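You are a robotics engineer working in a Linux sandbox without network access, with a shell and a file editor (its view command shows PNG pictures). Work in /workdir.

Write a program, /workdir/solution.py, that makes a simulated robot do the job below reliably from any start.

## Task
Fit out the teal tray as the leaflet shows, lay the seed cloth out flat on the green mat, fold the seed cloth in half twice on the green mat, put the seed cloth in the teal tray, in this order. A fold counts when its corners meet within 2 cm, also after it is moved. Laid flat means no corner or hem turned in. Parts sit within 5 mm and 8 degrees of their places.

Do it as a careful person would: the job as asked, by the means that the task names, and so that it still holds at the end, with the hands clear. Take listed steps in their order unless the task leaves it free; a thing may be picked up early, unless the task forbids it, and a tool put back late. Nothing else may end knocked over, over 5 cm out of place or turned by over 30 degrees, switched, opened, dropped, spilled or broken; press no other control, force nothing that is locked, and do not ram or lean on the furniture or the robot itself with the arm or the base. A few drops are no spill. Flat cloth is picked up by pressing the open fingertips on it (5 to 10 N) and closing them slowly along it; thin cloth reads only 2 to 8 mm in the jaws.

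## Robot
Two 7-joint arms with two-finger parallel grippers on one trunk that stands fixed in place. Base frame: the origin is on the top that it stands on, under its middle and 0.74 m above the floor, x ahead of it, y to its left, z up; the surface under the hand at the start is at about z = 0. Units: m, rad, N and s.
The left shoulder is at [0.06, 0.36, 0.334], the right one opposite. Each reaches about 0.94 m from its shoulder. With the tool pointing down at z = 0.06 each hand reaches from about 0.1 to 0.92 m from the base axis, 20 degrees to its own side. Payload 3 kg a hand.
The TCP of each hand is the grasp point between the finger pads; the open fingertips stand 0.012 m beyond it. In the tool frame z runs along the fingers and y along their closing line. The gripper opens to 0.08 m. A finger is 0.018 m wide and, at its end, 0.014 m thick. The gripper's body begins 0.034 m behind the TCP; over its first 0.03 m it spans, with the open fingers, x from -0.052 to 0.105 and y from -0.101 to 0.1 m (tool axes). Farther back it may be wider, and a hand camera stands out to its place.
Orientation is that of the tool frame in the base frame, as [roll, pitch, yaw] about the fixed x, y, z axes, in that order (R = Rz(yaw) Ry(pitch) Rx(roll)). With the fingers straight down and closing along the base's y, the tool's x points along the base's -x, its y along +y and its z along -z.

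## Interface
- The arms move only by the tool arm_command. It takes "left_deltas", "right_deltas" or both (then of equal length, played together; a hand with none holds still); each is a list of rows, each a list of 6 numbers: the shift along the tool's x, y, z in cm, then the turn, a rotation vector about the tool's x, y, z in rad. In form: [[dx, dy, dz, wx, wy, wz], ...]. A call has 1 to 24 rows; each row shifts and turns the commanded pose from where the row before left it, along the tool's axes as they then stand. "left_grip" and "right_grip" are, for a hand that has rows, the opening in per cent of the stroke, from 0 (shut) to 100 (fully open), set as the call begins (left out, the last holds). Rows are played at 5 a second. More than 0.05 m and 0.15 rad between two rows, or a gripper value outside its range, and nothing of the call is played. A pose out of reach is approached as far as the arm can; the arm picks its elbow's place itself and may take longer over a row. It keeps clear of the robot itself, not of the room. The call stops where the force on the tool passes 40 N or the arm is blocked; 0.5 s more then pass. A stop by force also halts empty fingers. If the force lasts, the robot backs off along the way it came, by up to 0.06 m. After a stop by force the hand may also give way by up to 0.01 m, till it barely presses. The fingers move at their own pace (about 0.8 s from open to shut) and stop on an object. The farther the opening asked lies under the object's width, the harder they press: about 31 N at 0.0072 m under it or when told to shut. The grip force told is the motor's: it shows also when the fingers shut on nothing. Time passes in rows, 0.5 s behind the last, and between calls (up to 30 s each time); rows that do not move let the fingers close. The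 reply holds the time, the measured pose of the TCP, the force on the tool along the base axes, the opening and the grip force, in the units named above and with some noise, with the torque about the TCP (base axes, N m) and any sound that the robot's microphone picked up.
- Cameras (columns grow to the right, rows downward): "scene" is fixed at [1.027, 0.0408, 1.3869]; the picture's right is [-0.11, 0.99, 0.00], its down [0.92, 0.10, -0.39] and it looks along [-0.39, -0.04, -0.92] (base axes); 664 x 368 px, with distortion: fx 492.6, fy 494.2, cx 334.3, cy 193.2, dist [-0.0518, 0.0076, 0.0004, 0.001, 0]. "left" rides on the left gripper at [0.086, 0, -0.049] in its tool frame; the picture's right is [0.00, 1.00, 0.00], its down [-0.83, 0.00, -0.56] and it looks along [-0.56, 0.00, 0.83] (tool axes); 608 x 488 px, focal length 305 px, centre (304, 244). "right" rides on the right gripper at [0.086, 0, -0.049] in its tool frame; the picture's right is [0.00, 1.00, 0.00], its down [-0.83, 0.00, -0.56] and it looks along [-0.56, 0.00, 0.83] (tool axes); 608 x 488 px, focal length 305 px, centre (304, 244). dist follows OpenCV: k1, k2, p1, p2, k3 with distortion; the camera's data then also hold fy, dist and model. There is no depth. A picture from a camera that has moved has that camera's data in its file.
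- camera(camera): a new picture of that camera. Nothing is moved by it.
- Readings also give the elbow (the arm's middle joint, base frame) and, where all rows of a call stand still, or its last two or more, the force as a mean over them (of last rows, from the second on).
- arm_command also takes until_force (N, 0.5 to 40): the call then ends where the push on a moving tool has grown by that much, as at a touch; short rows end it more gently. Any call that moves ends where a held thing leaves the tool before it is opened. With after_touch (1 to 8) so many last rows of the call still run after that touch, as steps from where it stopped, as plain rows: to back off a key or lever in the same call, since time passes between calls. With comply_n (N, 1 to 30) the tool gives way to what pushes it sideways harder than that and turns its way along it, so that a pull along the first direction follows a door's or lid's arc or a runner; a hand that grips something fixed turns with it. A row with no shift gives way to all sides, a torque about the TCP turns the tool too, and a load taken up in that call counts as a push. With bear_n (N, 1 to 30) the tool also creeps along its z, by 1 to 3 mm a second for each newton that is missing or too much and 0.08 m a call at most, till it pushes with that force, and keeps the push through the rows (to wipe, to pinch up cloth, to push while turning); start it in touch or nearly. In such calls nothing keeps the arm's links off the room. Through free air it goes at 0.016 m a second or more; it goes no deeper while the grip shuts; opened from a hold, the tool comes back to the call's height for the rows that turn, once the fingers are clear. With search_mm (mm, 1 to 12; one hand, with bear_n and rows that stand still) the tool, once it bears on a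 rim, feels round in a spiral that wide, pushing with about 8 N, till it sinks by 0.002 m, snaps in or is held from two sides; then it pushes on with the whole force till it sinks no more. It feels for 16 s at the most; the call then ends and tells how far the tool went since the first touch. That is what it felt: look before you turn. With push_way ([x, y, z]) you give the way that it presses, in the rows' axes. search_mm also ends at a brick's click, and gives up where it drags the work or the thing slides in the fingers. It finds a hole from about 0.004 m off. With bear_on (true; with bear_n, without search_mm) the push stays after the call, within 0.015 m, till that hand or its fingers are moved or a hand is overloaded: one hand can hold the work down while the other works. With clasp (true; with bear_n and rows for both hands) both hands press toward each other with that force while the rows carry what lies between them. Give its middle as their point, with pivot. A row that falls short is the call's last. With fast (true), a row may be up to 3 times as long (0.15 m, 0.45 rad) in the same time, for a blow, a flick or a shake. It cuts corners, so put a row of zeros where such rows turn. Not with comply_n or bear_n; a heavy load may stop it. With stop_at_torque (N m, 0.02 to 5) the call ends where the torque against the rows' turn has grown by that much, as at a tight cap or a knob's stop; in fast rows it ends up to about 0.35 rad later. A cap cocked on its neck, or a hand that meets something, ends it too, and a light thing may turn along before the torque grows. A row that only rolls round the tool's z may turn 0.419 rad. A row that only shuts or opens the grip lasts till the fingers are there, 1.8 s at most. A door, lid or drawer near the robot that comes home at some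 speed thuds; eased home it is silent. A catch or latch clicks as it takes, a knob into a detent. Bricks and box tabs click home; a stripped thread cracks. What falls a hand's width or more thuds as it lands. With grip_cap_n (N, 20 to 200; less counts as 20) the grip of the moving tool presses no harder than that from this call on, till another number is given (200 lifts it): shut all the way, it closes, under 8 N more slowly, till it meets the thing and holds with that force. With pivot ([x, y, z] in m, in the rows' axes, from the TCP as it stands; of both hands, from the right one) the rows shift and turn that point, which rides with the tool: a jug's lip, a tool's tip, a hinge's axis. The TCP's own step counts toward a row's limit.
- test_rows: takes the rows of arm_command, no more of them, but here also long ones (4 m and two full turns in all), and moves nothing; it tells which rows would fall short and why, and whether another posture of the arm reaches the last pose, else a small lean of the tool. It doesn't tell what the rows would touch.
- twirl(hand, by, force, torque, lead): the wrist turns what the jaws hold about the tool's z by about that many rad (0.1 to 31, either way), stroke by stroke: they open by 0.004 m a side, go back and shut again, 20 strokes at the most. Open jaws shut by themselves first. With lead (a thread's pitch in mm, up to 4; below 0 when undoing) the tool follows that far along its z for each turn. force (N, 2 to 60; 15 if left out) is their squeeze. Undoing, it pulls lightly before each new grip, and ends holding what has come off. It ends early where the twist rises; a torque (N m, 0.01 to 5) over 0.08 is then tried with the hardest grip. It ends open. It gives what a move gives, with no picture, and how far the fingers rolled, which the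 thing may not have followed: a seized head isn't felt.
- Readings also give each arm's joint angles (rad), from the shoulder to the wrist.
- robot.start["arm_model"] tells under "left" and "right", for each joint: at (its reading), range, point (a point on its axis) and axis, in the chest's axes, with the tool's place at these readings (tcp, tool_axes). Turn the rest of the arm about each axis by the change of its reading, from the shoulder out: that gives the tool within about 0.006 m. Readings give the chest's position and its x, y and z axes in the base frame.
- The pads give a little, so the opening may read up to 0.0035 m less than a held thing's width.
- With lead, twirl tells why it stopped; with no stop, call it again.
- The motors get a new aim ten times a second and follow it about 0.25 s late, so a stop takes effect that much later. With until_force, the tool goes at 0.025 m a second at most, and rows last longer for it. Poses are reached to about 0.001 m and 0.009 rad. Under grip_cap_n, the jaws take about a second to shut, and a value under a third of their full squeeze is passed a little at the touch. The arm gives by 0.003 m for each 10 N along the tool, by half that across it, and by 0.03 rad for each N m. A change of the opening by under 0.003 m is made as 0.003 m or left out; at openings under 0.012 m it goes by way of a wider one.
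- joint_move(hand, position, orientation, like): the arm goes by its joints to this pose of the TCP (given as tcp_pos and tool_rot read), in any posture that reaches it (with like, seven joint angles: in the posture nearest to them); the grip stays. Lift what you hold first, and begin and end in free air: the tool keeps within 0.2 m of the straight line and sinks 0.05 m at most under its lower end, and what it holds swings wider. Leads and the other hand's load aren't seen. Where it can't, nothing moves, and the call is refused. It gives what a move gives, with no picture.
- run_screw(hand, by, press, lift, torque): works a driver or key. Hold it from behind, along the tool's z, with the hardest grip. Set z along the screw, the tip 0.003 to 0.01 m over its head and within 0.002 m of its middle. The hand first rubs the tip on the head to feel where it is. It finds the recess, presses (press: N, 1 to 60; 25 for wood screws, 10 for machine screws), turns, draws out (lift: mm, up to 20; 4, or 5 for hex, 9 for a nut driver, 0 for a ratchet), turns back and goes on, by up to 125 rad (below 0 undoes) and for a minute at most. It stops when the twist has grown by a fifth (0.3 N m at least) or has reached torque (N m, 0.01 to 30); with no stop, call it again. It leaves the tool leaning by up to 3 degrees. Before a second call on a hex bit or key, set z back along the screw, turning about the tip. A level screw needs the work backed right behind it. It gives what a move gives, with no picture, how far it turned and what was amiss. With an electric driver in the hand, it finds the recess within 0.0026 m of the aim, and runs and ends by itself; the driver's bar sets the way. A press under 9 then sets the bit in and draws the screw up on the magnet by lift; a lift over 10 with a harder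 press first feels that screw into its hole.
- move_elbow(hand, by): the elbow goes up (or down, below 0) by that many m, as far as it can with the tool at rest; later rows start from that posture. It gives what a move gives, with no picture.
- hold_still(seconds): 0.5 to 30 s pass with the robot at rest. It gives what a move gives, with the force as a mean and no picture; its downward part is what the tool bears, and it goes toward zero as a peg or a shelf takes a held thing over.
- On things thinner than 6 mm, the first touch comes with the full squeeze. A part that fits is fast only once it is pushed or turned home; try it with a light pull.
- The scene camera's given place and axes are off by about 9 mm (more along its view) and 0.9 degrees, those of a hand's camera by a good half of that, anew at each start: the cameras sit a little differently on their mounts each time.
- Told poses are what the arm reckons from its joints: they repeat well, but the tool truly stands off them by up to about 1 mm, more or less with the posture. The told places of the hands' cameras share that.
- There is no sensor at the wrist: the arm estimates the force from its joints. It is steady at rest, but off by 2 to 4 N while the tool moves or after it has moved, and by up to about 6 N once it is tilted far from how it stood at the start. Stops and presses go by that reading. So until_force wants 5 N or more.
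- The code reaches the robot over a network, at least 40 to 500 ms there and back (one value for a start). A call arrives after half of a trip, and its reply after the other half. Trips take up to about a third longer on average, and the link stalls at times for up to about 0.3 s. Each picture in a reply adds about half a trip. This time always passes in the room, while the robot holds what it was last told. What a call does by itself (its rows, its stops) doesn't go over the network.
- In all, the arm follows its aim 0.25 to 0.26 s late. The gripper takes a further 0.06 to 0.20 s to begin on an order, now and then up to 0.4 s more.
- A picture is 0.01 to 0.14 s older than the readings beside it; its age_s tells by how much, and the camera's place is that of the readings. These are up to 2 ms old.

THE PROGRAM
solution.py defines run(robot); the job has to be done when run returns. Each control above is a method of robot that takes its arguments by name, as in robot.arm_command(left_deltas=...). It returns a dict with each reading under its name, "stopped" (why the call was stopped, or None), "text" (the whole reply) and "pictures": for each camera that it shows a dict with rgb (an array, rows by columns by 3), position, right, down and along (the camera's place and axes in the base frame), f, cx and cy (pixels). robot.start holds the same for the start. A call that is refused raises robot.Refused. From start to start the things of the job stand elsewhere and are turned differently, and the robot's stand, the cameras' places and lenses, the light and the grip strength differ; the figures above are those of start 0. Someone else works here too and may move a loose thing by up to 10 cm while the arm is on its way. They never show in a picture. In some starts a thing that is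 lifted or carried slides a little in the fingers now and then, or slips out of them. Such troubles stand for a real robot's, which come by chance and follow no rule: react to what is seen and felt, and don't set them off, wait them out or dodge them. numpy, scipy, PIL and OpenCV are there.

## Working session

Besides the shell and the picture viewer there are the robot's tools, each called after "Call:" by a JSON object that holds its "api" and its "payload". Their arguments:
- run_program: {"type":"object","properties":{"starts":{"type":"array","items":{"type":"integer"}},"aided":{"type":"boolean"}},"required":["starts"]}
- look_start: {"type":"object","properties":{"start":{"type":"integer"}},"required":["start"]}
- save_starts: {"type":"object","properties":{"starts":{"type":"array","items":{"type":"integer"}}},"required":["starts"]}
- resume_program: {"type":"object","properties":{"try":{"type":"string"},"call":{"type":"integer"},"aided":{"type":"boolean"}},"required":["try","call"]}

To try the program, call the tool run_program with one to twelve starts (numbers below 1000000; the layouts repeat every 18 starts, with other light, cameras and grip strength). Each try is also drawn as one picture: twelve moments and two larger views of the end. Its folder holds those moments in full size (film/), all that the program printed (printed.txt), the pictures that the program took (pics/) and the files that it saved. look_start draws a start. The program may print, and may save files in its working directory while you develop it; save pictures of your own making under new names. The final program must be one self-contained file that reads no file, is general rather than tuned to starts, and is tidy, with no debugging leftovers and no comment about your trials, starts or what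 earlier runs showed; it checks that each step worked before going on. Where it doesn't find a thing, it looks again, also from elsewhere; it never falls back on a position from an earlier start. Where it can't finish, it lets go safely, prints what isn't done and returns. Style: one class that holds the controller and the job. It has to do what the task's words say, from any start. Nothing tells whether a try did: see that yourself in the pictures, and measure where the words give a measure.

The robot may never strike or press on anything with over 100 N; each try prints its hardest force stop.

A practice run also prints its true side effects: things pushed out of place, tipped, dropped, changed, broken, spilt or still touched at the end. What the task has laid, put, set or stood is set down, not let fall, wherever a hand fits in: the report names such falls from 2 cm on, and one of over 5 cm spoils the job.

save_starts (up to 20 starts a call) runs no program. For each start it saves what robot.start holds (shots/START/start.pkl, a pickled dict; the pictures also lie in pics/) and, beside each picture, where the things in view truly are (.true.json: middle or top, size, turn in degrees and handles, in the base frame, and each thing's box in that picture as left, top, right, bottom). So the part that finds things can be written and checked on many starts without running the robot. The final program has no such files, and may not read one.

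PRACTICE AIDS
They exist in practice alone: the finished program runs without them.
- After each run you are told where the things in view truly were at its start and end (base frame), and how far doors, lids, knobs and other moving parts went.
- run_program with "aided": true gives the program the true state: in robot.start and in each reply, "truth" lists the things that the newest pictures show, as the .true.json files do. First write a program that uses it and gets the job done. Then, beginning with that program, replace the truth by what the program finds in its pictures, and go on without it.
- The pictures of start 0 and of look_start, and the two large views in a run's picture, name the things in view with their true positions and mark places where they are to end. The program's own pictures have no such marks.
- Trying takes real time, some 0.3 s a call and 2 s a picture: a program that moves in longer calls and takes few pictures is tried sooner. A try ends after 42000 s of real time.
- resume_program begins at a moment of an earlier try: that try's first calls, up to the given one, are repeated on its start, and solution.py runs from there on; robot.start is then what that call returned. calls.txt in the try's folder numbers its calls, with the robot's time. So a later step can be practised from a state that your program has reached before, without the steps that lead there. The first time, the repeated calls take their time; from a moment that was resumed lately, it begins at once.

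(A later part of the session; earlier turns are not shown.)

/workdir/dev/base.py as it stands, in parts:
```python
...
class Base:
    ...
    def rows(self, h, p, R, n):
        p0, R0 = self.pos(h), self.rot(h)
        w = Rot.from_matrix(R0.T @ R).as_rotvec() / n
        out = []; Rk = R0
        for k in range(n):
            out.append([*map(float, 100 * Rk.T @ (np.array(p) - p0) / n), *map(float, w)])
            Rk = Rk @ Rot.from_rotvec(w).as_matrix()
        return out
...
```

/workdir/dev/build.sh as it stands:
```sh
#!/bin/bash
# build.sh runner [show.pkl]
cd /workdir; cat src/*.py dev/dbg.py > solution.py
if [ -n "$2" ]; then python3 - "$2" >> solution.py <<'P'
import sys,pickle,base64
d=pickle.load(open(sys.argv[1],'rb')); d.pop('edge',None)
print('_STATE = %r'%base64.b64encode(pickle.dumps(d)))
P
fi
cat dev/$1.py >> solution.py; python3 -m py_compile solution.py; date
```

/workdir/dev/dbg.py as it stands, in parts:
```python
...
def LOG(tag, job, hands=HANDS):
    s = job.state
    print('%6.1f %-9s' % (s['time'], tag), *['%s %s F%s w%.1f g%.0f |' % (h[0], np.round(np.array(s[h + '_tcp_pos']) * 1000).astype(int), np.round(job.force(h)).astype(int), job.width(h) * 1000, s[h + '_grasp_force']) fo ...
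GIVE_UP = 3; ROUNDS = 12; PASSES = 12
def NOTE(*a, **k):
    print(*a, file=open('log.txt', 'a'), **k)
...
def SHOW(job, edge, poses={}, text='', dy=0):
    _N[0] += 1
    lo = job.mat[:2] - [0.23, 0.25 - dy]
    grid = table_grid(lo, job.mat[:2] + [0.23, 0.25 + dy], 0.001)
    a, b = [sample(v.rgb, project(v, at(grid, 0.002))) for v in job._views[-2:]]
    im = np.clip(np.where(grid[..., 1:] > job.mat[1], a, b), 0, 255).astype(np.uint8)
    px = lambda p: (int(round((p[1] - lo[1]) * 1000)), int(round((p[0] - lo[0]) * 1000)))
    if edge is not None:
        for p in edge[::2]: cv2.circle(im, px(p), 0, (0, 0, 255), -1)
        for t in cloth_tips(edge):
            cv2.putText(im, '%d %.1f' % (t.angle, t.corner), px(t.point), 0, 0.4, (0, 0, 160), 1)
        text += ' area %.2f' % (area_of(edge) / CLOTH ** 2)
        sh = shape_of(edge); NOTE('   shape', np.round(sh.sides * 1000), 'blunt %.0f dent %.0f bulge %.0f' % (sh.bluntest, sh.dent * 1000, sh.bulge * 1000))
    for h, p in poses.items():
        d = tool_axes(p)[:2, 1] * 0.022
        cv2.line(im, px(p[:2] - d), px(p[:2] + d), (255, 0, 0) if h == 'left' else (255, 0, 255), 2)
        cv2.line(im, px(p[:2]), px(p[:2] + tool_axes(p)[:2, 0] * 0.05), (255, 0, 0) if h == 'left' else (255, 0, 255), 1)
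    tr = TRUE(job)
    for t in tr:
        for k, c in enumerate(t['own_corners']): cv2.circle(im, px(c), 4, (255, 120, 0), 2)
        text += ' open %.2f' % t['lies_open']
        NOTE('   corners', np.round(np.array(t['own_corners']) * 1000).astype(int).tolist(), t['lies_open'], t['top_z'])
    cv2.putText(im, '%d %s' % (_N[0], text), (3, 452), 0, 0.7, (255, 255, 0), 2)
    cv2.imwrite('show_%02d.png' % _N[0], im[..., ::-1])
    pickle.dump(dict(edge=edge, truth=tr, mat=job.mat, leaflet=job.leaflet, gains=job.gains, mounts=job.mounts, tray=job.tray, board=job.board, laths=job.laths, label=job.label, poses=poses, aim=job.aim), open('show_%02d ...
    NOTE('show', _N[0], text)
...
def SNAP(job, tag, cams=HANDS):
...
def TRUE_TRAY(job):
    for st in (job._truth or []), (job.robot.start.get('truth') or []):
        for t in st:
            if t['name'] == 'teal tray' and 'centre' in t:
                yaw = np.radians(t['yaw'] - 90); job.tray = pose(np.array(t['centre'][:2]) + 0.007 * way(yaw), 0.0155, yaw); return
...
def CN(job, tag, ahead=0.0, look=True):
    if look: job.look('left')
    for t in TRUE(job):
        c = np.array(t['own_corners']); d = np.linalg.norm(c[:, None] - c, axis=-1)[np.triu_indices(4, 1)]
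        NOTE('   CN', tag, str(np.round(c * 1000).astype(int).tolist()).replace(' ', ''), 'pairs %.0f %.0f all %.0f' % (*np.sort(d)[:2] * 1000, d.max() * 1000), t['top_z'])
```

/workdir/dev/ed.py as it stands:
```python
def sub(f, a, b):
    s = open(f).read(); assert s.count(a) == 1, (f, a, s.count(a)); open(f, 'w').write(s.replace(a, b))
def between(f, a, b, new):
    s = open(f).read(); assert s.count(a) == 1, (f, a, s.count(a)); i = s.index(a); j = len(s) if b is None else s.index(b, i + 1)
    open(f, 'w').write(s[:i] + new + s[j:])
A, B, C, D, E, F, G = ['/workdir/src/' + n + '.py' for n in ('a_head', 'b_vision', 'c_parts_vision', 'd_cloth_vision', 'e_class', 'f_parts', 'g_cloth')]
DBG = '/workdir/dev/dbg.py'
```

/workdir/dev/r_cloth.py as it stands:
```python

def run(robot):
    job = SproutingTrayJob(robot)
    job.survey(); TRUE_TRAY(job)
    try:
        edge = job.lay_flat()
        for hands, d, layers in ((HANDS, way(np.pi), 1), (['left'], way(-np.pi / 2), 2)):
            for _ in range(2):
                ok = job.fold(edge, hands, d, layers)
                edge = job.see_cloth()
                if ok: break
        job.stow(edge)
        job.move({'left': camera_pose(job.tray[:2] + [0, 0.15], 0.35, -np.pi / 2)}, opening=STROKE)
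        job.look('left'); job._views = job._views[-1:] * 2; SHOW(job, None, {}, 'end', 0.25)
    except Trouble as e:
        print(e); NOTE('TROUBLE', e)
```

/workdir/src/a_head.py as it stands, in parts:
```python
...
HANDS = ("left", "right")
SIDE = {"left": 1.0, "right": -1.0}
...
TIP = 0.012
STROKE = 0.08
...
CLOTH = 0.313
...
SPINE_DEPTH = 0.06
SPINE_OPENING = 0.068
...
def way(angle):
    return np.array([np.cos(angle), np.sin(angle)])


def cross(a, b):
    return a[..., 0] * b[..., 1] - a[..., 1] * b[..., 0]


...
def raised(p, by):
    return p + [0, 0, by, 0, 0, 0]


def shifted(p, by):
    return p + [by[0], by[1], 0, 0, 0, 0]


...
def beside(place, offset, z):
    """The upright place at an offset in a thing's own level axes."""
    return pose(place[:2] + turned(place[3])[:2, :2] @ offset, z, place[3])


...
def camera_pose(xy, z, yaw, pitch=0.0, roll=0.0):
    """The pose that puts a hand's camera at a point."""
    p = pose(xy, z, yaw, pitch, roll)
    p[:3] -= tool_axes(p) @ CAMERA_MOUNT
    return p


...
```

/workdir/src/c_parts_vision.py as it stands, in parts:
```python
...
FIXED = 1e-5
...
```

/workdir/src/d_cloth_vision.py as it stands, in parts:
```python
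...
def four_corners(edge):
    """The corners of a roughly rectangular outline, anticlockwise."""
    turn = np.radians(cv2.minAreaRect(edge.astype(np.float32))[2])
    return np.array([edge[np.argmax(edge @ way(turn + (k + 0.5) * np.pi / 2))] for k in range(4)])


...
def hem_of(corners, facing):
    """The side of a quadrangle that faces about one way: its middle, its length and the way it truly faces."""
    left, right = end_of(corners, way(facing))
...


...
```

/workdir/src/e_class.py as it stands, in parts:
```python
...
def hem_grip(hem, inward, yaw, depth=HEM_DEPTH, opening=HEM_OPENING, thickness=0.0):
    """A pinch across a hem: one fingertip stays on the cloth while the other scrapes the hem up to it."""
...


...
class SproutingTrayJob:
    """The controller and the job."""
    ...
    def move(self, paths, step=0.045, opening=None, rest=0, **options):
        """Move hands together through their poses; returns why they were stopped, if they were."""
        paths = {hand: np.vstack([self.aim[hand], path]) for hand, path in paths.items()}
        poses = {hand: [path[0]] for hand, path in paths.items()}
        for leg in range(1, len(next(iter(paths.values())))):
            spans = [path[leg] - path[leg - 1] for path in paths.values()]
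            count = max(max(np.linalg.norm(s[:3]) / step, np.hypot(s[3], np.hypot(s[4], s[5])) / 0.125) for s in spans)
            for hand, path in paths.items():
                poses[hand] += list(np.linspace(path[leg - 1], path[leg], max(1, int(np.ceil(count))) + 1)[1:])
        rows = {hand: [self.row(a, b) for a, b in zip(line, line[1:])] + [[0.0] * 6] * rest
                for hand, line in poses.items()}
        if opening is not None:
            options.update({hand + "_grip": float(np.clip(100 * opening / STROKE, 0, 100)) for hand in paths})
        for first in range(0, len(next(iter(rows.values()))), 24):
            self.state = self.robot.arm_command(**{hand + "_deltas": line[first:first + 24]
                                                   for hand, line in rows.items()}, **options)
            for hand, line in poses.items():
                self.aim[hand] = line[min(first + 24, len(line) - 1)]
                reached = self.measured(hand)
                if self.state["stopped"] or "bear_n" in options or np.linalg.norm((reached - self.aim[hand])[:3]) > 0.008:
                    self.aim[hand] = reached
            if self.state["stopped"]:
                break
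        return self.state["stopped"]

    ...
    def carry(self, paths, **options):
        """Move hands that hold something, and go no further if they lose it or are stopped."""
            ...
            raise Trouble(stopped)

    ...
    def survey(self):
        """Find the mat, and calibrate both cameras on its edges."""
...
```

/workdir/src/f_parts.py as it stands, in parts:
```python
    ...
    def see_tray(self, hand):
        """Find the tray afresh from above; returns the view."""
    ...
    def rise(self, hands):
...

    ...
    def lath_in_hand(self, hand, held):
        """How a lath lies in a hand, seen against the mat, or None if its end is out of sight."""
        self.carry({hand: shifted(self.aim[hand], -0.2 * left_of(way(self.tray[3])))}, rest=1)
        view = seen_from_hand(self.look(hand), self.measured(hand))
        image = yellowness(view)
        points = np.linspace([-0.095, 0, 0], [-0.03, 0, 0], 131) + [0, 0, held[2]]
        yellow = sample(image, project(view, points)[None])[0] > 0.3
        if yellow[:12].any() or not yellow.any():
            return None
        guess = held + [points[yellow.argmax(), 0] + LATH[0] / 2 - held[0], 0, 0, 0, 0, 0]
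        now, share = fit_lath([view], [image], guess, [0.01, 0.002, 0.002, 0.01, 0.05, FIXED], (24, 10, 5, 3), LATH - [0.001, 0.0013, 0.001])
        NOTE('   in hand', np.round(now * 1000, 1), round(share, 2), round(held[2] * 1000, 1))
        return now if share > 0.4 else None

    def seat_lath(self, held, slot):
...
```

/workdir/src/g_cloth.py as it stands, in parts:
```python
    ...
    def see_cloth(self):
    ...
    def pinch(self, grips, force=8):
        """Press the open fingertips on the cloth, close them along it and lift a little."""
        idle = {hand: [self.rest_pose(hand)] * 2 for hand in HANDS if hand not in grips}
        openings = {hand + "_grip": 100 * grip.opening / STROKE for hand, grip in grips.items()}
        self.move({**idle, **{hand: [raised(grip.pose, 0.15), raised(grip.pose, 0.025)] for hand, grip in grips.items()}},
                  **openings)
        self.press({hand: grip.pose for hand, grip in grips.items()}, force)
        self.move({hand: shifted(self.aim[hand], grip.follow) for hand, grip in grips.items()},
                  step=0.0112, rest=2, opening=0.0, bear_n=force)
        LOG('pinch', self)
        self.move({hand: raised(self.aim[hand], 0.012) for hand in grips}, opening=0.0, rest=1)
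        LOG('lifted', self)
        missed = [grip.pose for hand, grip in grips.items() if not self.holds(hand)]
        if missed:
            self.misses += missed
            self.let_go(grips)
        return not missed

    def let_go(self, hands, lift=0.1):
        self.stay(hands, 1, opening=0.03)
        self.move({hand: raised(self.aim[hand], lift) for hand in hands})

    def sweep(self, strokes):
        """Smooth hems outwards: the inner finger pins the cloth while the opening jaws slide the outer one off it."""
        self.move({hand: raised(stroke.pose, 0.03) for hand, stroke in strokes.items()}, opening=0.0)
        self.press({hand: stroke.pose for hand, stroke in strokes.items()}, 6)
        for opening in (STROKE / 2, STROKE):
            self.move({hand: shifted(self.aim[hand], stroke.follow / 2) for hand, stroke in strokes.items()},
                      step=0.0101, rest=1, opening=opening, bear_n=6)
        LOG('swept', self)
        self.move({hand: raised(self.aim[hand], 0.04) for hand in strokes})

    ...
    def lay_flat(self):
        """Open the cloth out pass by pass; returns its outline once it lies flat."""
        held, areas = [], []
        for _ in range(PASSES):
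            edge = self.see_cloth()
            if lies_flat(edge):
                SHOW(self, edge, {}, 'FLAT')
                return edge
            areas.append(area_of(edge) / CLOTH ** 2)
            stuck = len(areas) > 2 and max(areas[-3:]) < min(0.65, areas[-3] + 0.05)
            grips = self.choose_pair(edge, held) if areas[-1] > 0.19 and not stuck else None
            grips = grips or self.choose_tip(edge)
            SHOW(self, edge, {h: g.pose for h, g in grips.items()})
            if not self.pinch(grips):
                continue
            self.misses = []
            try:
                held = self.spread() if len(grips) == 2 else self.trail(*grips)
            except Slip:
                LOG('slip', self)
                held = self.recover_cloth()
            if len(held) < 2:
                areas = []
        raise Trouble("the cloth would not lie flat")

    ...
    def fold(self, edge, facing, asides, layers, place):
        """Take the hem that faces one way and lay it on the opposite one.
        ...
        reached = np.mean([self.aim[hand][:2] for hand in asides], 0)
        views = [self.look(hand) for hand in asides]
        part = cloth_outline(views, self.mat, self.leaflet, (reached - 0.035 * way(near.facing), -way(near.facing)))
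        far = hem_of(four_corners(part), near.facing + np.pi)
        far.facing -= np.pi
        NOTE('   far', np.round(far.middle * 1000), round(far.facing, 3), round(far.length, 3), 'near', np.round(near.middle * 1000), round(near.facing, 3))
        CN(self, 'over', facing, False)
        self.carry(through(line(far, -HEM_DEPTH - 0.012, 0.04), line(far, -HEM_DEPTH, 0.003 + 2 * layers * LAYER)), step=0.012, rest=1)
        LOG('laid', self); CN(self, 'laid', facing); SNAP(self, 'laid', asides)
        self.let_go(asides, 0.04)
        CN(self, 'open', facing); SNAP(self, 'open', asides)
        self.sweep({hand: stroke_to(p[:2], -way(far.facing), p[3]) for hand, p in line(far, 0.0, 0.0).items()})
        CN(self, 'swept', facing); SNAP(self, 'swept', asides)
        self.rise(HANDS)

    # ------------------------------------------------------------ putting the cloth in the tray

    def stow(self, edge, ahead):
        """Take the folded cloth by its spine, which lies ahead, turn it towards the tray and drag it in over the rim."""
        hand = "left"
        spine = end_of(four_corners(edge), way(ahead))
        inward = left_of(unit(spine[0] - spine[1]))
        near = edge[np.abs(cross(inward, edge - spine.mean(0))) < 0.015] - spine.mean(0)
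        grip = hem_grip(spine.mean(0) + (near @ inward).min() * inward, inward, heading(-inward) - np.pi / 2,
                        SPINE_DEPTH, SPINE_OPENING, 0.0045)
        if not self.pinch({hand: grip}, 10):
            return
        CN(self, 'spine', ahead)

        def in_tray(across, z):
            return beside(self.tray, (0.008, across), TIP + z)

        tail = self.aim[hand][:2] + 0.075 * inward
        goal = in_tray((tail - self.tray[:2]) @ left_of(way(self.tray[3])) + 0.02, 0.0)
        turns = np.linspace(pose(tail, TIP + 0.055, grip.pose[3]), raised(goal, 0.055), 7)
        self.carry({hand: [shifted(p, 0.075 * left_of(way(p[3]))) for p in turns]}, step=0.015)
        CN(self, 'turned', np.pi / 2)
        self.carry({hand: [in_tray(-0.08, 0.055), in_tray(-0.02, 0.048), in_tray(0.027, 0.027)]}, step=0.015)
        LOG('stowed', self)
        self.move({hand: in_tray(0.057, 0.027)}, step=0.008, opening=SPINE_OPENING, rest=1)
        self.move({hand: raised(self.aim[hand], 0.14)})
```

View /workdir/v/a.png

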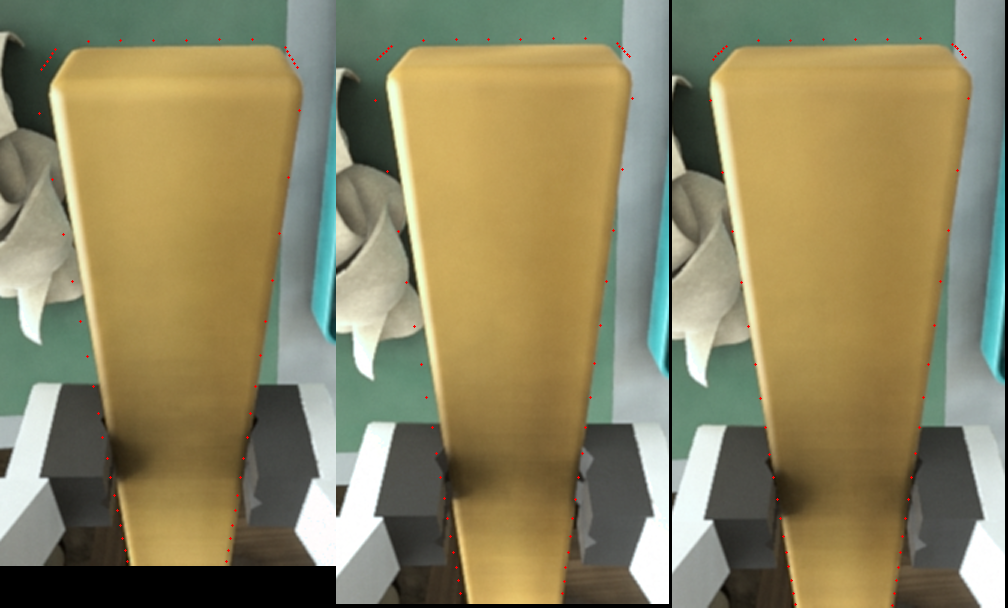

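```bash
cd /workdir; python3 - <<'E'
import sys; sys.path.insert(0,'dev')
from ed import *
sub(F,"[0.01, 0.002, 0.002, 0.01, 0.05, FIXED], (24, 10, 5, 3)","[0.01, 0.001, 0.002, FIXED, 0.05, FIXED], (24, 10, 5, 3)")
sub(F,"        return now if share > 0.4 else None\n","        return now * [1, 0, 1, 0, 1, 0] if share > 0.4 else None\n")
sub(E,"""                if self.state["stopped"] or "bear_n" in options or np.linalg.norm((reached - self.aim[hand])[:3]) > 0.008:
""","""                off = np.linalg.norm((reached - self.aim[hand])[:3])
                if self.state["stopped"] or "bear_n" in options or off > (0.002 if rest and not any(rows[hand][:first + 24][-1]) else 0.008):
""")
sub(G,"self.move({hand: raised(self.aim[hand], 0.012) for hand in grips}, opening=0.0, rest=1)","self.move({hand: raised(self.aim[hand], 0.015) for hand in grips}, opening=0.0, rest=1)")
sub(G,"self.move({hand: raised(self.aim[hand], 0.04) for hand in strokes})","self.move({hand: raised(self.aim[hand], 0.04) for hand in strokes}, rest=1)")
sub(G,"self.move({hand: raised(self.aim[hand], lift) for hand in hands})","self.move({hand: raised(self.aim[hand], lift) for hand in hands}, rest=1)")
between(G,"    def stow(self, edge, ahead):",None,'''    def stow(self, edge):
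        """Take the folded cloth by its spine, which faces the tray, and draw it in over the rim."""
        hand = "left"
        spine = hem_of(four_corners(edge), np.pi / 2)
        outward = way(spine.facing)
        near = edge[np.abs(cross(outward, edge - spine.middle)) < 0.015] - spine.middle
        grip = hem_grip(spine.middle + (near @ outward).max() * outward, -outward, spine.facing - np.pi / 2,
                        SPINE_DEPTH, SPINE_OPENING, 0.0045)
        if not self.pinch({hand: grip}, 10):
            return
        CN(self, 'spine')

        def in_tray(across, z):
            return beside(self.tray, (0.008, across), TIP + z)

        start = shifted(raised(self.aim[hand], 0.03), 0.03 * outward)
        self.carry({hand: [start, in_tray(-0.16, 0.055)]}, step=0.015)
        CN(self, 'turned')
        self.carry({hand: [in_tray(-0.08, 0.055), in_tray(-0.02, 0.048), in_tray(0.027, 0.027)]}, step=0.015)
        LOG('stowed', self); CN(self, 'stowed')
        self.move({hand: in_tray(0.057, 0.027)}, step=0.008, opening=SPINE_OPENING, rest=1)
        self.move({hand: raised(self.aim[hand], 0.14)})
''')
sub(G,"""        if not self.pinch(grips):
            return
        CN(self, 'pinched', facing)""","""        if not self.pinch(grips):
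            return False
        CN(self, 'pinched', facing)""")
sub(G,"""SNAP(self, 'swept', asides)
        self.rise(HANDS)
""","""SNAP(self, 'swept', asides)
        self.rise(HANDS)
        return True
""")
sub(G,"LOG('laid', self); CN(self, 'laid', facing); SNAP(self, 'laid', asides)","LOG('laid', self); CN(self, 'laid', facing)")
sub(G,"CN(self, 'swept', facing); SNAP(self, 'swept', asides)","CN(self, 'swept', facing)")
open('dev/r_cloth.py','w').write('''
def run(robot):
    job = SproutingTrayJob(robot)
    job.survey(); TRUE_TRAY(job)
    try:
        edge = job.lay_flat()
        for args in ((0.0, {h: SIDE[h] * (CLOTH / 2 - 0.02) for h in HANDS}, 1, job.mat[:2] + [0.085, 0.0]), (np.pi / 2, {'left': 0.01}, 2, None)):
            for _ in range(2):
                ok = job.fold(edge, *args)
                edge = job.see_cloth(); CN(job, 'FOLDED', 0, False)
                if ok: break
        SHOW(job, edge, {}, 'stack')
        job.see_tray('left')
        job.stow(edge)
        job.move({'left': camera_pose(job.tray[:2] + [0, 0.12], 0.3, -np.pi / 2)}, opening=STROKE)
        CN(job, 'END', np.pi / 2); job._views = job._views[-1:] * 2; SHOW(job, None, {}, 'end', 0.25)
    except Trouble as e:
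        print(e); NOTE('TROUBLE', e)
''')
sub(DBG,"PASSES = 12","PASSES = 10")
sub(DBG,"""        NOTE('   corners', np.round(np.array(t['own_corners']) * 1000).astype(int).tolist(), t['lies_open'], t['top_z'])""","""        c = np.array(t['own_corners'])
        NOTE('   corners', np.round(c * 1000).astype(int).tolist(), 'sides', np.round(np.linalg.norm(c - np.roll(c, 1, 0), axis=1) * 1000), t['lies_open'], t['top_z'])""")
E
dev/build.sh r_cloth
```

```text
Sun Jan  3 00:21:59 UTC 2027
```

Call:
{"api": "run_program", "payload": {"starts": [0,1,2,3,4,5,7,9,11,12,13,14], "aided": true}}

```text
start 0: the program ran to its end; ended at 324 s after 209 calls; force stops 1, the hardest at 57 N; side effects: none; picture: runs/044_start0/film.png
truly, at the start (base frame, m): teal tray middle [0.513, 0.325, 0.016], turned 94.0 degrees; bamboo lath middle [0.463, -0.451, 0.012], turned 130.0 degrees; bamboo lath middle [0.539, -0.345, 0.022], turned 89.0 degrees; bamboo lath middle [0.54, -0.291, 0.022], turned 89.0 degrees; bamboo lath middle [0.484, -0.207, 0.01], turned -92.0 degrees; seed cloth middle [0.461, -0.041, 0.025], its own corners [[0.562, -0.03, 0.008], [0.491, -0.025, 0.001], [0.372, -0.034, 0.001], [0.482, -0.079, 0.03]], 14% lying open; green mat top [0.51, 0.005, 0.0], turned 90.0 degrees; teal tray top [0.519, 0.325, 0.016], turned 94.0 degrees; parts board middle [0.51, -0.318, 0.014], turned 89.0 degrees; leaflet middle [0.202, 0.034, 0.133], turned 77.0 degrees
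truly, at the end (base frame, m): teal tray middle [0.513, 0.325, 0.016], turned 94.0 degrees; bamboo lath middle [0.466, -0.454, 0.012], turned 129.0 degrees; bamboo lath middle [0.541, -0.349, 0.022], turned 90.0 degrees; bamboo lath middle [0.541, -0.295, 0.022], turned 90.0 degrees; bamboo lath middle [0.484, -0.207, 0.01], turned -91.0 degrees; white seed label middle [0.375, -0.295, 0.049], turned 90.0 degrees; seed cloth middle [0.537, 0.316, 0.015], its own corners [[0.445, 0.293, 0.013], [0.507, 0.212, 0.037], [0.496, 0.214, 0.024], [0.443, 0.284, 0.01]], 30% lying open; green mat top [0.51, 0.005, 0.0], turned 90.0 degrees; teal tray top [0.519, 0.325, 0.016], turned 94.0 degrees; parts board middle [0.511, -0.322, 0.014], turned 90.0 degrees

start 1: the program ran to its end; ended at 390 s after 205 calls; force stops 0; side effects: none; picture: runs/044_start1/film.png
truly, at the start (base frame, m): teal tray middle [0.537, 0.33, 0.016], turned 84.0 degrees; bamboo lath middle [0.475, -0.436, 0.006], turned -90.0 degrees; bamboo lath middle [0.56, -0.337, 0.022], turned 90.0 degrees; bamboo lath middle [0.56, -0.283, 0.022], turned 90.0 degrees; bamboo lath middle [0.457, -0.2, 0.01], turned 90.0 degrees; white seed label middle [0.391, -0.28, 0.049], turned 90.0 degrees; seed cloth middle [0.449, -0.056, 0.022], its own corners [[0.538, -0.081, 0.011], [0.474, -0.035, 0.001], [0.375, -0.03, 0.001], [0.477, -0.103, 0.001]], 15% lying open; green mat top [0.51, 0.005, 0.0], turned 90.0 degrees; teal tray top [0.544, 0.33, 0.016], turned 84.0 degrees; parts board middle [0.53, -0.31, 0.014], turned 90.0 degrees
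truly, at the end (base frame, m): teal tray middle [0.537, 0.33, 0.016], turned 84.0 degrees; bamboo lath middle [0.475, -0.436, 0.006], turned -90.0 degrees; bamboo lath middle [0.56, -0.337, 0.022], turned 90.0 degrees; bamboo lath middle [0.56, -0.283, 0.022], turned 90.0 degrees; bamboo lath middle [0.457, -0.2, 0.01], turned 90.0 degrees; white seed label middle [0.391, -0.28, 0.049], turned 90.0 degrees; seed cloth middle [0.543, 0.008, 0.003], its own corners [[0.421, -0.152, 0.001], [0.689, -0.135, 0.019], [0.69, 0.164, 0.002], [0.399, 0.161, 0.001]], 91% lying open; green mat top [0.51, 0.005, 0.0], turned 90.0 degrees; teal tray top [0.544, 0.33, 0.016], turned 84.0 degrees; parts board middle [0.53, -0.31, 0.014], turned 90.0 degrees
the cloth would not lie flat

start 2: the program ran to its end; ended at 400 s after 206 calls; force stops 3, the hardest at 57 N; side effects: none; picture: runs/044_start2/film.png
truly, at the start (base frame, m): teal tray middle [0.536, 0.38, 0.016], turned 88.0 degrees; bamboo lath middle [0.459, -0.391, 0.006], turned -82.0 degrees; bamboo lath middle [0.56, -0.287, 0.022], turned 90.0 degrees; bamboo lath middle [0.56, -0.233, 0.022], turned 90.0 degrees; bamboo lath middle [0.537, -0.169, 0.022], turned -90.0 degrees; white seed label middle [0.391, -0.23, 0.049], turned 90.0 degrees; seed cloth middle [0.506, 0.066, 0.024], its own corners [[0.611, 0.073, 0.005], [0.519, 0.092, 0.001], [0.425, 0.088, 0.001], [0.503, 0.024, 0.001]], 16% lying open; green mat top [0.51, 0.055, 0.0], turned 90.0 degrees; teal tray top [0.542, 0.38, 0.016], turned 88.0 degrees; parts board middle [0.53, -0.26, 0.014], turned 90.0 degrees
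truly, at the end (base frame, m): teal tray middle [0.536, 0.38, 0.016], turned 88.0 degrees; bamboo lath middle [0.459, -0.391, 0.006], turned -82.0 degrees; bamboo lath middle [0.56, -0.287, 0.022], turned 90.0 degrees; bamboo lath middle [0.56, -0.233, 0.022], turned 90.0 degrees; bamboo lath middle [0.537, -0.169, 0.022], turned -90.0 degrees; white seed label middle [0.391, -0.23, 0.049], turned 90.0 degrees; seed cloth middle [0.512, 0.05, 0.002], its own corners [[0.674, -0.098, 0.001], [0.381, -0.104, 0.013], [0.374, 0.194, 0.001], [0.661, 0.214, 0.001]], 97% lying open; green mat top [0.51, 0.055, 0.0], turned 90.0 degrees; teal tray top [0.542, 0.38, 0.016], turned 88.0 degrees; parts board middle [0.53, -0.26, 0.014], turned 90.0 degrees
the cloth would not lie flat

start 3: the program ran to its end; ended at 171 s after 117 calls; force stops 0; side effects: none; picture: runs/044_start3/film.png
truly, at the start (base frame, m): teal tray middle [0.552, 0.326, 0.016], turned 78.0 degrees; bamboo lath middle [0.406, -0.376, 0.018], turned 65.0 degrees; bamboo lath middle [0.549, -0.34, 0.022], turned 79.0 degrees; bamboo lath middle [0.559, -0.287, 0.022], turned 79.0 degrees; bamboo lath middle [0.586, -0.208, 0.015], turned -88.0 degrees; white seed label middle [0.393, -0.252, 0.049], turned 79.0 degrees; seed cloth middle [0.453, -0.013, 0.026], its own corners [[0.55, 0.013, 0.021], [0.487, 0.009, 0.001], [0.355, -0.012, 0.001], [0.481, -0.047, 0.016]], 15% lying open; green mat top [0.51, 0.005, 0.0], turned 90.0 degrees; teal tray top [0.559, 0.324, 0.016], turned 78.0 degrees; parts board middle [0.524, -0.308, 0.014], turned 79.0 degrees
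truly, at the end (base frame, m): teal tray middle [0.552, 0.326, 0.016], turned 78.0 degrees; bamboo lath middle [0.406, -0.376, 0.018], turned 65.0 degrees; bamboo lath middle [0.549, -0.34, 0.022], turned 79.0 degrees; bamboo lath middle [0.559, -0.287, 0.022], turned 79.0 degrees; bamboo lath middle [0.586, -0.208, 0.015], turned -88.0 degrees; white seed label middle [0.393, -0.252, 0.049], turned 79.0 degrees; seed cloth middle [0.564, 0.321, 0.011], its own corners [[0.479, 0.256, 0.013], [0.488, 0.272, 0.018], [0.477, 0.259, 0.005], [0.478, 0.259, 0.011]], 25% lying open; green mat top [0.51, 0.005, 0.0], turned 90.0 degrees; teal tray top [0.559, 0.324, 0.016], turned 78.0 degrees; parts board middle [0.524, -0.308, 0.014], turned 79.0 degrees

start 4: the program ran to its end; ended at 400 s after 210 calls; force stops 0; side effects: none; picture: runs/044_start4/film.png
truly, at the start (base frame, m): teal tray middle [0.522, 0.372, 0.016], turned 94.0 degrees; bamboo lath middle [0.356, -0.233, 0.006], turned 4.0 degrees; bamboo lath middle [0.56, -0.287, 0.022], turned 90.0 degrees; bamboo lath middle [0.56, -0.233, 0.022], turned 90.0 degrees; bamboo lath middle [0.577, -0.146, 0.012], turned 175.0 degrees; white seed label middle [0.391, -0.23, 0.049], turned 90.0 degrees; seed cloth middle [0.447, 0.104, 0.026], its own corners [[0.55, 0.122, 0.013], [0.466, 0.117, 0.001], [0.357, 0.12, 0.001], [0.464, 0.063, 0.04]], 15% lying open; green mat top [0.51, 0.055, 0.0], turned 90.0 degrees; teal tray top [0.528, 0.372, 0.016], turned 94.0 degrees; parts board middle [0.53, -0.26, 0.014], turned 90.0 degrees
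truly, at the end (base frame, m): teal tray middle [0.522, 0.372, 0.016], turned 94.0 degrees; bamboo lath middle [0.356, -0.233, 0.006], turned 4.0 degrees; bamboo lath middle [0.56, -0.287, 0.022], turned 90.0 degrees; bamboo lath middle [0.56, -0.233, 0.022], turned 90.0 degrees; bamboo lath middle [0.577, -0.146, 0.012], turned 175.0 degrees; white seed label middle [0.391, -0.23, 0.049], turned 90.0 degrees; seed cloth middle [0.526, 0.058, 0.003], its own corners [[0.403, 0.217, 0.001], [0.673, 0.206, 0.015], [0.679, -0.103, 0.009], [0.404, -0.093, 0.001]], 91% lying open; green mat top [0.51, 0.055, 0.0], turned 90.0 degrees; teal tray top [0.528, 0.372, 0.016], turned 94.0 degrees; parts board middle [0.53, -0.26, 0.014], turned 90.0 degrees
the cloth would not lie flat

start 5: the program ran to its end; ended at 197 s after 141 calls; force stops 0; side effects: none; picture: runs/044_start5/film.png
truly, at the start (base frame, m): teal tray middle [0.509, 0.225, 0.016], turned 83.0 degrees; bamboo lath middle [0.424, -0.535, 0.011], turned 61.0 degrees; bamboo lath middle [0.519, -0.441, 0.022], turned 84.0 degrees; bamboo lath middle [0.525, -0.387, 0.022], turned 84.0 degrees; bamboo lath middle [0.422, -0.312, 0.019], turned -98.0 degrees; white seed label middle [0.357, -0.366, 0.049], turned 84.0 degrees; seed cloth middle [0.474, -0.092, 0.021], its own corners [[0.575, -0.084, 0.012], [0.502, -0.07, 0.001], [0.387, -0.08, 0.001], [0.489, -0.13, 0.001]], 17% lying open; green mat top [0.51, -0.095, 0.0], turned 90.0 degrees; teal tray top [0.515, 0.224, 0.016], turned 83.0 degrees; parts board middle [0.492, -0.411, 0.014], turned 84.0 degrees
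truly, at the end (base frame, m): teal tray middle [0.509, 0.225, 0.016], turned 83.0 degrees; bamboo lath middle [0.424, -0.535, 0.011], turned 61.0 degrees; bamboo lath middle [0.519, -0.441, 0.022], turned 84.0 degrees; bamboo lath middle [0.525, -0.387, 0.022], turned 84.0 degrees; bamboo lath middle [0.422, -0.312, 0.019], turned -98.0 degrees; white seed label middle [0.357, -0.366, 0.049], turned 84.0 degrees; seed cloth middle [0.533, 0.225, 0.013], its own corners [[0.438, 0.172, 0.016], [0.451, 0.171, 0.007], [0.454, 0.166, 0.009], [0.446, 0.188, 0.016]], 26% lying open; green mat top [0.51, -0.095, 0.0], turned 90.0 degrees; teal tray top [0.515, 0.224, 0.016], turned 83.0 degrees; parts board middle [0.492, -0.411, 0.014], turned 84.0 degrees

start 7: the program ran to its end; ended at 214 s after 134 calls; force stops 0; side effects: none; picture: runs/044_start7/film.png
truly, at the start (base frame, m): teal tray middle [0.508, 0.233, 0.016], turned 88.0 degrees; bamboo lath middle [0.456, -0.515, 0.018], turned 108.0 degrees; bamboo lath middle [0.548, -0.435, 0.022], turned 89.0 degrees; bamboo lath middle [0.549, -0.381, 0.022], turned 89.0 degrees; bamboo lath middle [0.512, -0.314, 0.022], turned 94.0 degrees; white seed label middle [0.381, -0.374, 0.049], turned 89.0 degrees; seed cloth middle [0.515, -0.073, 0.024], its own corners [[0.618, -0.055, 0.026], [0.548, -0.05, 0.001], [0.447, -0.044, 0.001], [0.551, -0.106, 0.001]], 15% lying open; green mat top [0.51, -0.095, 0.0], turned 90.0 degrees; teal tray top [0.515, 0.232, 0.016], turned 88.0 degrees; parts board middle [0.519, -0.408, 0.014], turned 89.0 degrees; leaflet middle [0.195, -0.077, 0.133], turned 90.0 degrees
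truly, at the end (base frame, m): teal tray middle [0.508, 0.233, 0.016], turned 88.0 degrees; bamboo lath middle [0.456, -0.515, 0.018], turned 108.0 degrees; bamboo lath middle [0.548, -0.435, 0.022], turned 89.0 degrees; bamboo lath middle [0.549, -0.381, 0.022], turned 89.0 degrees; bamboo lath middle [0.512, -0.314, 0.022], turned 94.0 degrees; white seed label middle [0.381, -0.374, 0.049], turned 89.0 degrees; seed cloth middle [0.521, 0.239, 0.011], its own corners [[0.439, 0.167, 0.006], [0.44, 0.168, 0.007], [0.44, 0.167, 0.015], [0.455, 0.184, 0.021]], 25% lying open; green mat top [0.51, -0.095, 0.0], turned 90.0 degrees; teal tray top [0.515, 0.232, 0.016], turned 88.0 degrees; parts board middle [0.519, -0.408, 0.014], turned 89.0 degrees

start 9: the program ran to its end; ended at 355 s after 223 calls; force stops 0; side effects: none; picture: runs/044_start9/film.png
truly, at the start (base frame, m): teal tray middle [0.514, 0.329, 0.016], turned 95.0 degrees; bamboo lath middle [0.581, -0.47, 0.011], turned -138.0 degrees; bamboo lath middle [0.539, -0.342, 0.022], turned 90.0 degrees; bamboo lath middle [0.539, -0.288, 0.022], turned 90.0 degrees; bamboo lath middle [0.509, -0.213, 0.016], turned 76.0 degrees; white seed label middle [0.37, -0.286, 0.049], turned 90.0 degrees; seed cloth middle [0.452, -0.017, 0.021], its own corners [[0.558, -0.043, 0.018], [0.473, -0.025, 0.001], [0.359, -0.014, 0.001], [0.484, -0.042, 0.034]], 17% lying open; green mat top [0.51, 0.005, 0.0], turned 90.0 degrees; teal tray top [0.521, 0.33, 0.016], turned 95.0 degrees; parts board middle [0.509, -0.315, 0.014], turned 90.0 degrees; leaflet middle [0.163, -0.013, 0.133], turned 91.0 degrees
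truly, at the end (base frame, m): teal tray middle [0.514, 0.329, 0.016], turned 95.0 degrees; bamboo lath middle [0.581, -0.47, 0.011], turned -138.0 degrees; bamboo lath middle [0.539, -0.342, 0.022], turned 90.0 degrees; bamboo lath middle [0.539, -0.288, 0.022], turned 90.0 degrees; bamboo lath middle [0.509, -0.213, 0.016], turned 76.0 degrees; white seed label middle [0.37, -0.286, 0.049], turned 90.0 degrees; seed cloth middle [0.535, 0.008, 0.002], its own corners [[0.699, 0.149, 0.011], [0.667, -0.145, 0.018], [0.397, -0.137, 0.001], [0.424, 0.175, 0.008]], 93% lying open; green mat top [0.51, 0.005, 0.0], turned 90.0 degrees; teal tray top [0.521, 0.33, 0.016], turned 95.0 degrees; parts board middle [0.509, -0.315, 0.014], turned 90.0 degrees
the cloth would not lie flat

start 11: the program ran to its end; ended at 269 s after 155 calls; force stops 0; side effects: none; picture: runs/044_start11/film.png
truly, at the start (base frame, m): teal tray middle [0.529, 0.371, 0.016], turned 83.0 degrees; bamboo lath middle [0.586, -0.407, 0.006], turned -100.0 degrees; bamboo lath middle [0.56, -0.287, 0.022], turned 90.0 degrees; bamboo lath middle [0.56, -0.233, 0.022], turned 90.0 degrees; bamboo lath middle [0.56, -0.179, 0.022], turned 90.0 degrees; white seed label middle [0.391, -0.23, 0.049], turned 90.0 degrees; seed cloth middle [0.515, 0.068, 0.025], its own corners [[0.613, 0.069, 0.009], [0.547, 0.085, 0.001], [0.436, 0.126, 0.001], [0.526, 0.015, 0.001]], 16% lying open; green mat top [0.51, 0.055, 0.0], turned 90.0 degrees; teal tray top [0.536, 0.371, 0.016], turned 83.0 degrees; parts board middle [0.53, -0.26, 0.014], turned 90.0 degrees
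truly, at the end (base frame, m): teal tray middle [0.529, 0.371, 0.016], turned 83.0 degrees; bamboo lath middle [0.587, -0.41, 0.006], turned -98.0 degrees; bamboo lath middle [0.57, -0.303, 0.022], turned 94.0 degrees; bamboo lath middle [0.567, -0.249, 0.022], turned 94.0 degrees; bamboo lath middle [0.563, -0.196, 0.022], turned 94.0 degrees; white seed label middle [0.398, -0.255, 0.049], turned 94.0 degrees; seed cloth middle [0.552, 0.379, 0.017], its own corners [[0.466, 0.316, 0.013], [0.49, 0.449, 0.01], [0.472, 0.294, 0.006], [0.463, 0.355, 0.005]], 26% lying open; green mat top [0.51, 0.055, 0.0], turned 90.0 degrees; teal tray top [0.536, 0.371, 0.016], turned 83.0 degrees; parts board middle [0.539, -0.278, 0.014], turned 94.0 degrees

start 12: the program ran to its end; ended at 350 s after 204 calls; force stops 1, the hardest at 54 N; side effects: none; picture: runs/044_start12/film.png
truly, at the start (base frame, m): teal tray middle [0.536, 0.227, 0.016], turned 79.0 degrees; bamboo lath middle [0.569, -0.535, 0.015], turned 63.0 degrees; bamboo lath middle [0.556, -0.444, 0.022], turned 91.0 degrees; bamboo lath middle [0.555, -0.39, 0.022], turned 91.0 degrees; bamboo lath middle [0.612, -0.336, 0.022], turned 86.0 degrees; white seed label middle [0.386, -0.39, 0.049], turned 91.0 degrees; seed cloth middle [0.513, -0.054, 0.021], its own corners [[0.611, -0.07, 0.013], [0.545, -0.035, 0.001], [0.427, -0.02, 0.001], [0.536, -0.104, 0.001]], 15% lying open; green mat top [0.51, -0.095, 0.0], turned 90.0 degrees; teal tray top [0.542, 0.225, 0.016], turned 79.0 degrees; parts board middle [0.526, -0.417, 0.014], turned 91.0 degrees; leaflet middle [0.208, -0.085, 0.133], turned 83.0 degrees
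truly, at the end (base frame, m): teal tray middle [0.536, 0.227, 0.016], turned 79.0 degrees; bamboo lath middle [0.569, -0.535, 0.015], turned 63.0 degrees; bamboo lath middle [0.556, -0.444, 0.022], turned 91.0 degrees; bamboo lath middle [0.555, -0.39, 0.022], turned 91.0 degrees; bamboo lath middle [0.612, -0.336, 0.022], turned 86.0 degrees; white seed label middle [0.386, -0.39, 0.049], turned 92.0 degrees; seed cloth middle [0.536, -0.109, 0.004], its own corners [[0.357, -0.241, 0.001], [0.649, -0.251, 0.03], [0.629, 0.022, 0.017], [0.441, 0.061, 0.001]], 84% lying open; green mat top [0.51, -0.095, 0.0], turned 90.0 degrees; teal tray top [0.542, 0.225, 0.016], turned 79.0 degrees; parts board middle [0.526, -0.417, 0.014], turned 91.0 degrees; leaflet middle [0.208, -0.085, 0.133], turned 83.0 degrees
the cloth would not lie flat

start 13: the program ran to its end; ended at 229 s after 133 calls; force stops 1, the hardest at 94 N; side effects: seed cloth is still touched; picture: runs/044_start13/film.png
truly, at the start (base frame, m): teal tray middle [0.535, 0.322, 0.016], turned 94.0 degrees; bamboo lath middle [0.502, -0.472, 0.01], turned -58.0 degrees; bamboo lath middle [0.55, -0.338, 0.022], turned 80.0 degrees; bamboo lath middle [0.56, -0.284, 0.022], turned 80.0 degrees; bamboo lath middle [0.569, -0.231, 0.022], turned 80.0 degrees; white seed label middle [0.394, -0.251, 0.049], turned 80.0 degrees; seed cloth middle [0.49, -0.059, 0.021], its own corners [[0.587, -0.042, 0.018], [0.52, -0.035, 0.001], [0.401, -0.048, 0.001], [0.523, -0.089, 0.001]], 16% lying open; green mat top [0.51, 0.005, 0.0], turned 90.0 degrees; teal tray top [0.542, 0.322, 0.016], turned 94.0 degrees; parts board middle [0.525, -0.306, 0.014], turned 80.0 degrees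; leaflet middle [0.202, 0.021, 0.133], turned 93.0 degrees
truly, at the end (base frame, m): teal tray middle [0.535, 0.322, 0.016], turned 94.0 degrees; bamboo lath middle [0.502, -0.472, 0.01], turned -58.0 degrees; bamboo lath middle [0.55, -0.338, 0.022], turned 80.0 degrees; bamboo lath middle [0.559, -0.285, 0.022], turned 80.0 degrees; bamboo lath middle [0.574, -0.232, 0.022], turned 77.0 degrees; white seed label middle [0.393, -0.255, 0.049], turned 80.0 degrees; seed cloth middle [0.501, -0.06, 0.009], its own corners [[0.48, 0.078, 0.025], [0.475, -0.225, 0.049], [0.407, -0.182, 0.001], [0.45, 0.108, 0.014]], 47% lying open; green mat top [0.51, 0.005, 0.0], turned 90.0 degrees; teal tray top [0.542, 0.322, 0.016], turned 94.0 degrees; parts board middle [0.525, -0.306, 0.014], turned 80.0 degrees; leaflet middle [0.202, 0.021, 0.133], turned 93.0 degrees
stopped in row 13 (right hand): the force on the tool passed its limit at 94 N (the readings are from after the stop); the commanded pose is now the measured one

start 14: the program ran to its end; ended at 367 s after 223 calls; force stops 0; side effects: none; picture: runs/044_start14/film.png
truly, at the start (base frame, m): teal tray middle [0.507, 0.321, 0.016], turned 87.0 degrees; bamboo lath middle [0.511, -0.497, 0.011], turned 165.0 degrees; bamboo lath middle [0.546, -0.349, 0.022], turned 88.0 degrees; bamboo lath middle [0.548, -0.295, 0.022], turned 88.0 degrees; bamboo lath middle [0.549, -0.241, 0.022], turned 88.0 degrees; seed cloth middle [0.446, 0.018, 0.025], its own corners [[0.547, 0.01, 0.008], [0.459, 0.01, 0.001], [0.386, 0.028, 0.001], [0.476, -0.001, 0.039]], 16% lying open; green mat top [0.51, 0.005, 0.0], turned 90.0 degrees; teal tray top [0.514, 0.321, 0.016], turned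 87.0 degrees; parts board middle [0.517, -0.321, 0.014], turned 88.0 degrees; leaflet middle [0.194, -0.019, 0.133], turned 93.0 degrees
truly, at the end (base frame, m): teal tray middle [0.507, 0.321, 0.016], turned 87.0 degrees; bamboo lath middle [0.511, -0.497, 0.011], turned 165.0 degrees; bamboo lath middle [0.546, -0.349, 0.022], turned 88.0 degrees; bamboo lath middle [0.548, -0.295, 0.022], turned 88.0 degrees; bamboo lath middle [0.549, -0.241, 0.022], turned 88.0 degrees; white seed label middle [0.379, -0.286, 0.049], turned 88.0 degrees; seed cloth middle [0.542, -0.003, 0.002], its own corners [[0.387, -0.164, 0.005], [0.688, -0.149, 0.02], [0.695, 0.159, 0.006], [0.391, 0.15, 0.003]], 98% lying open; green mat top [0.51, 0.005, 0.0], turned 90.0 degrees; teal tray top [0.514, 0.321, 0.016], turned 87.0 degrees; parts board middle [0.517, -0.321, 0.014], turned 88.0 degrees
the cloth would not lie flat
```

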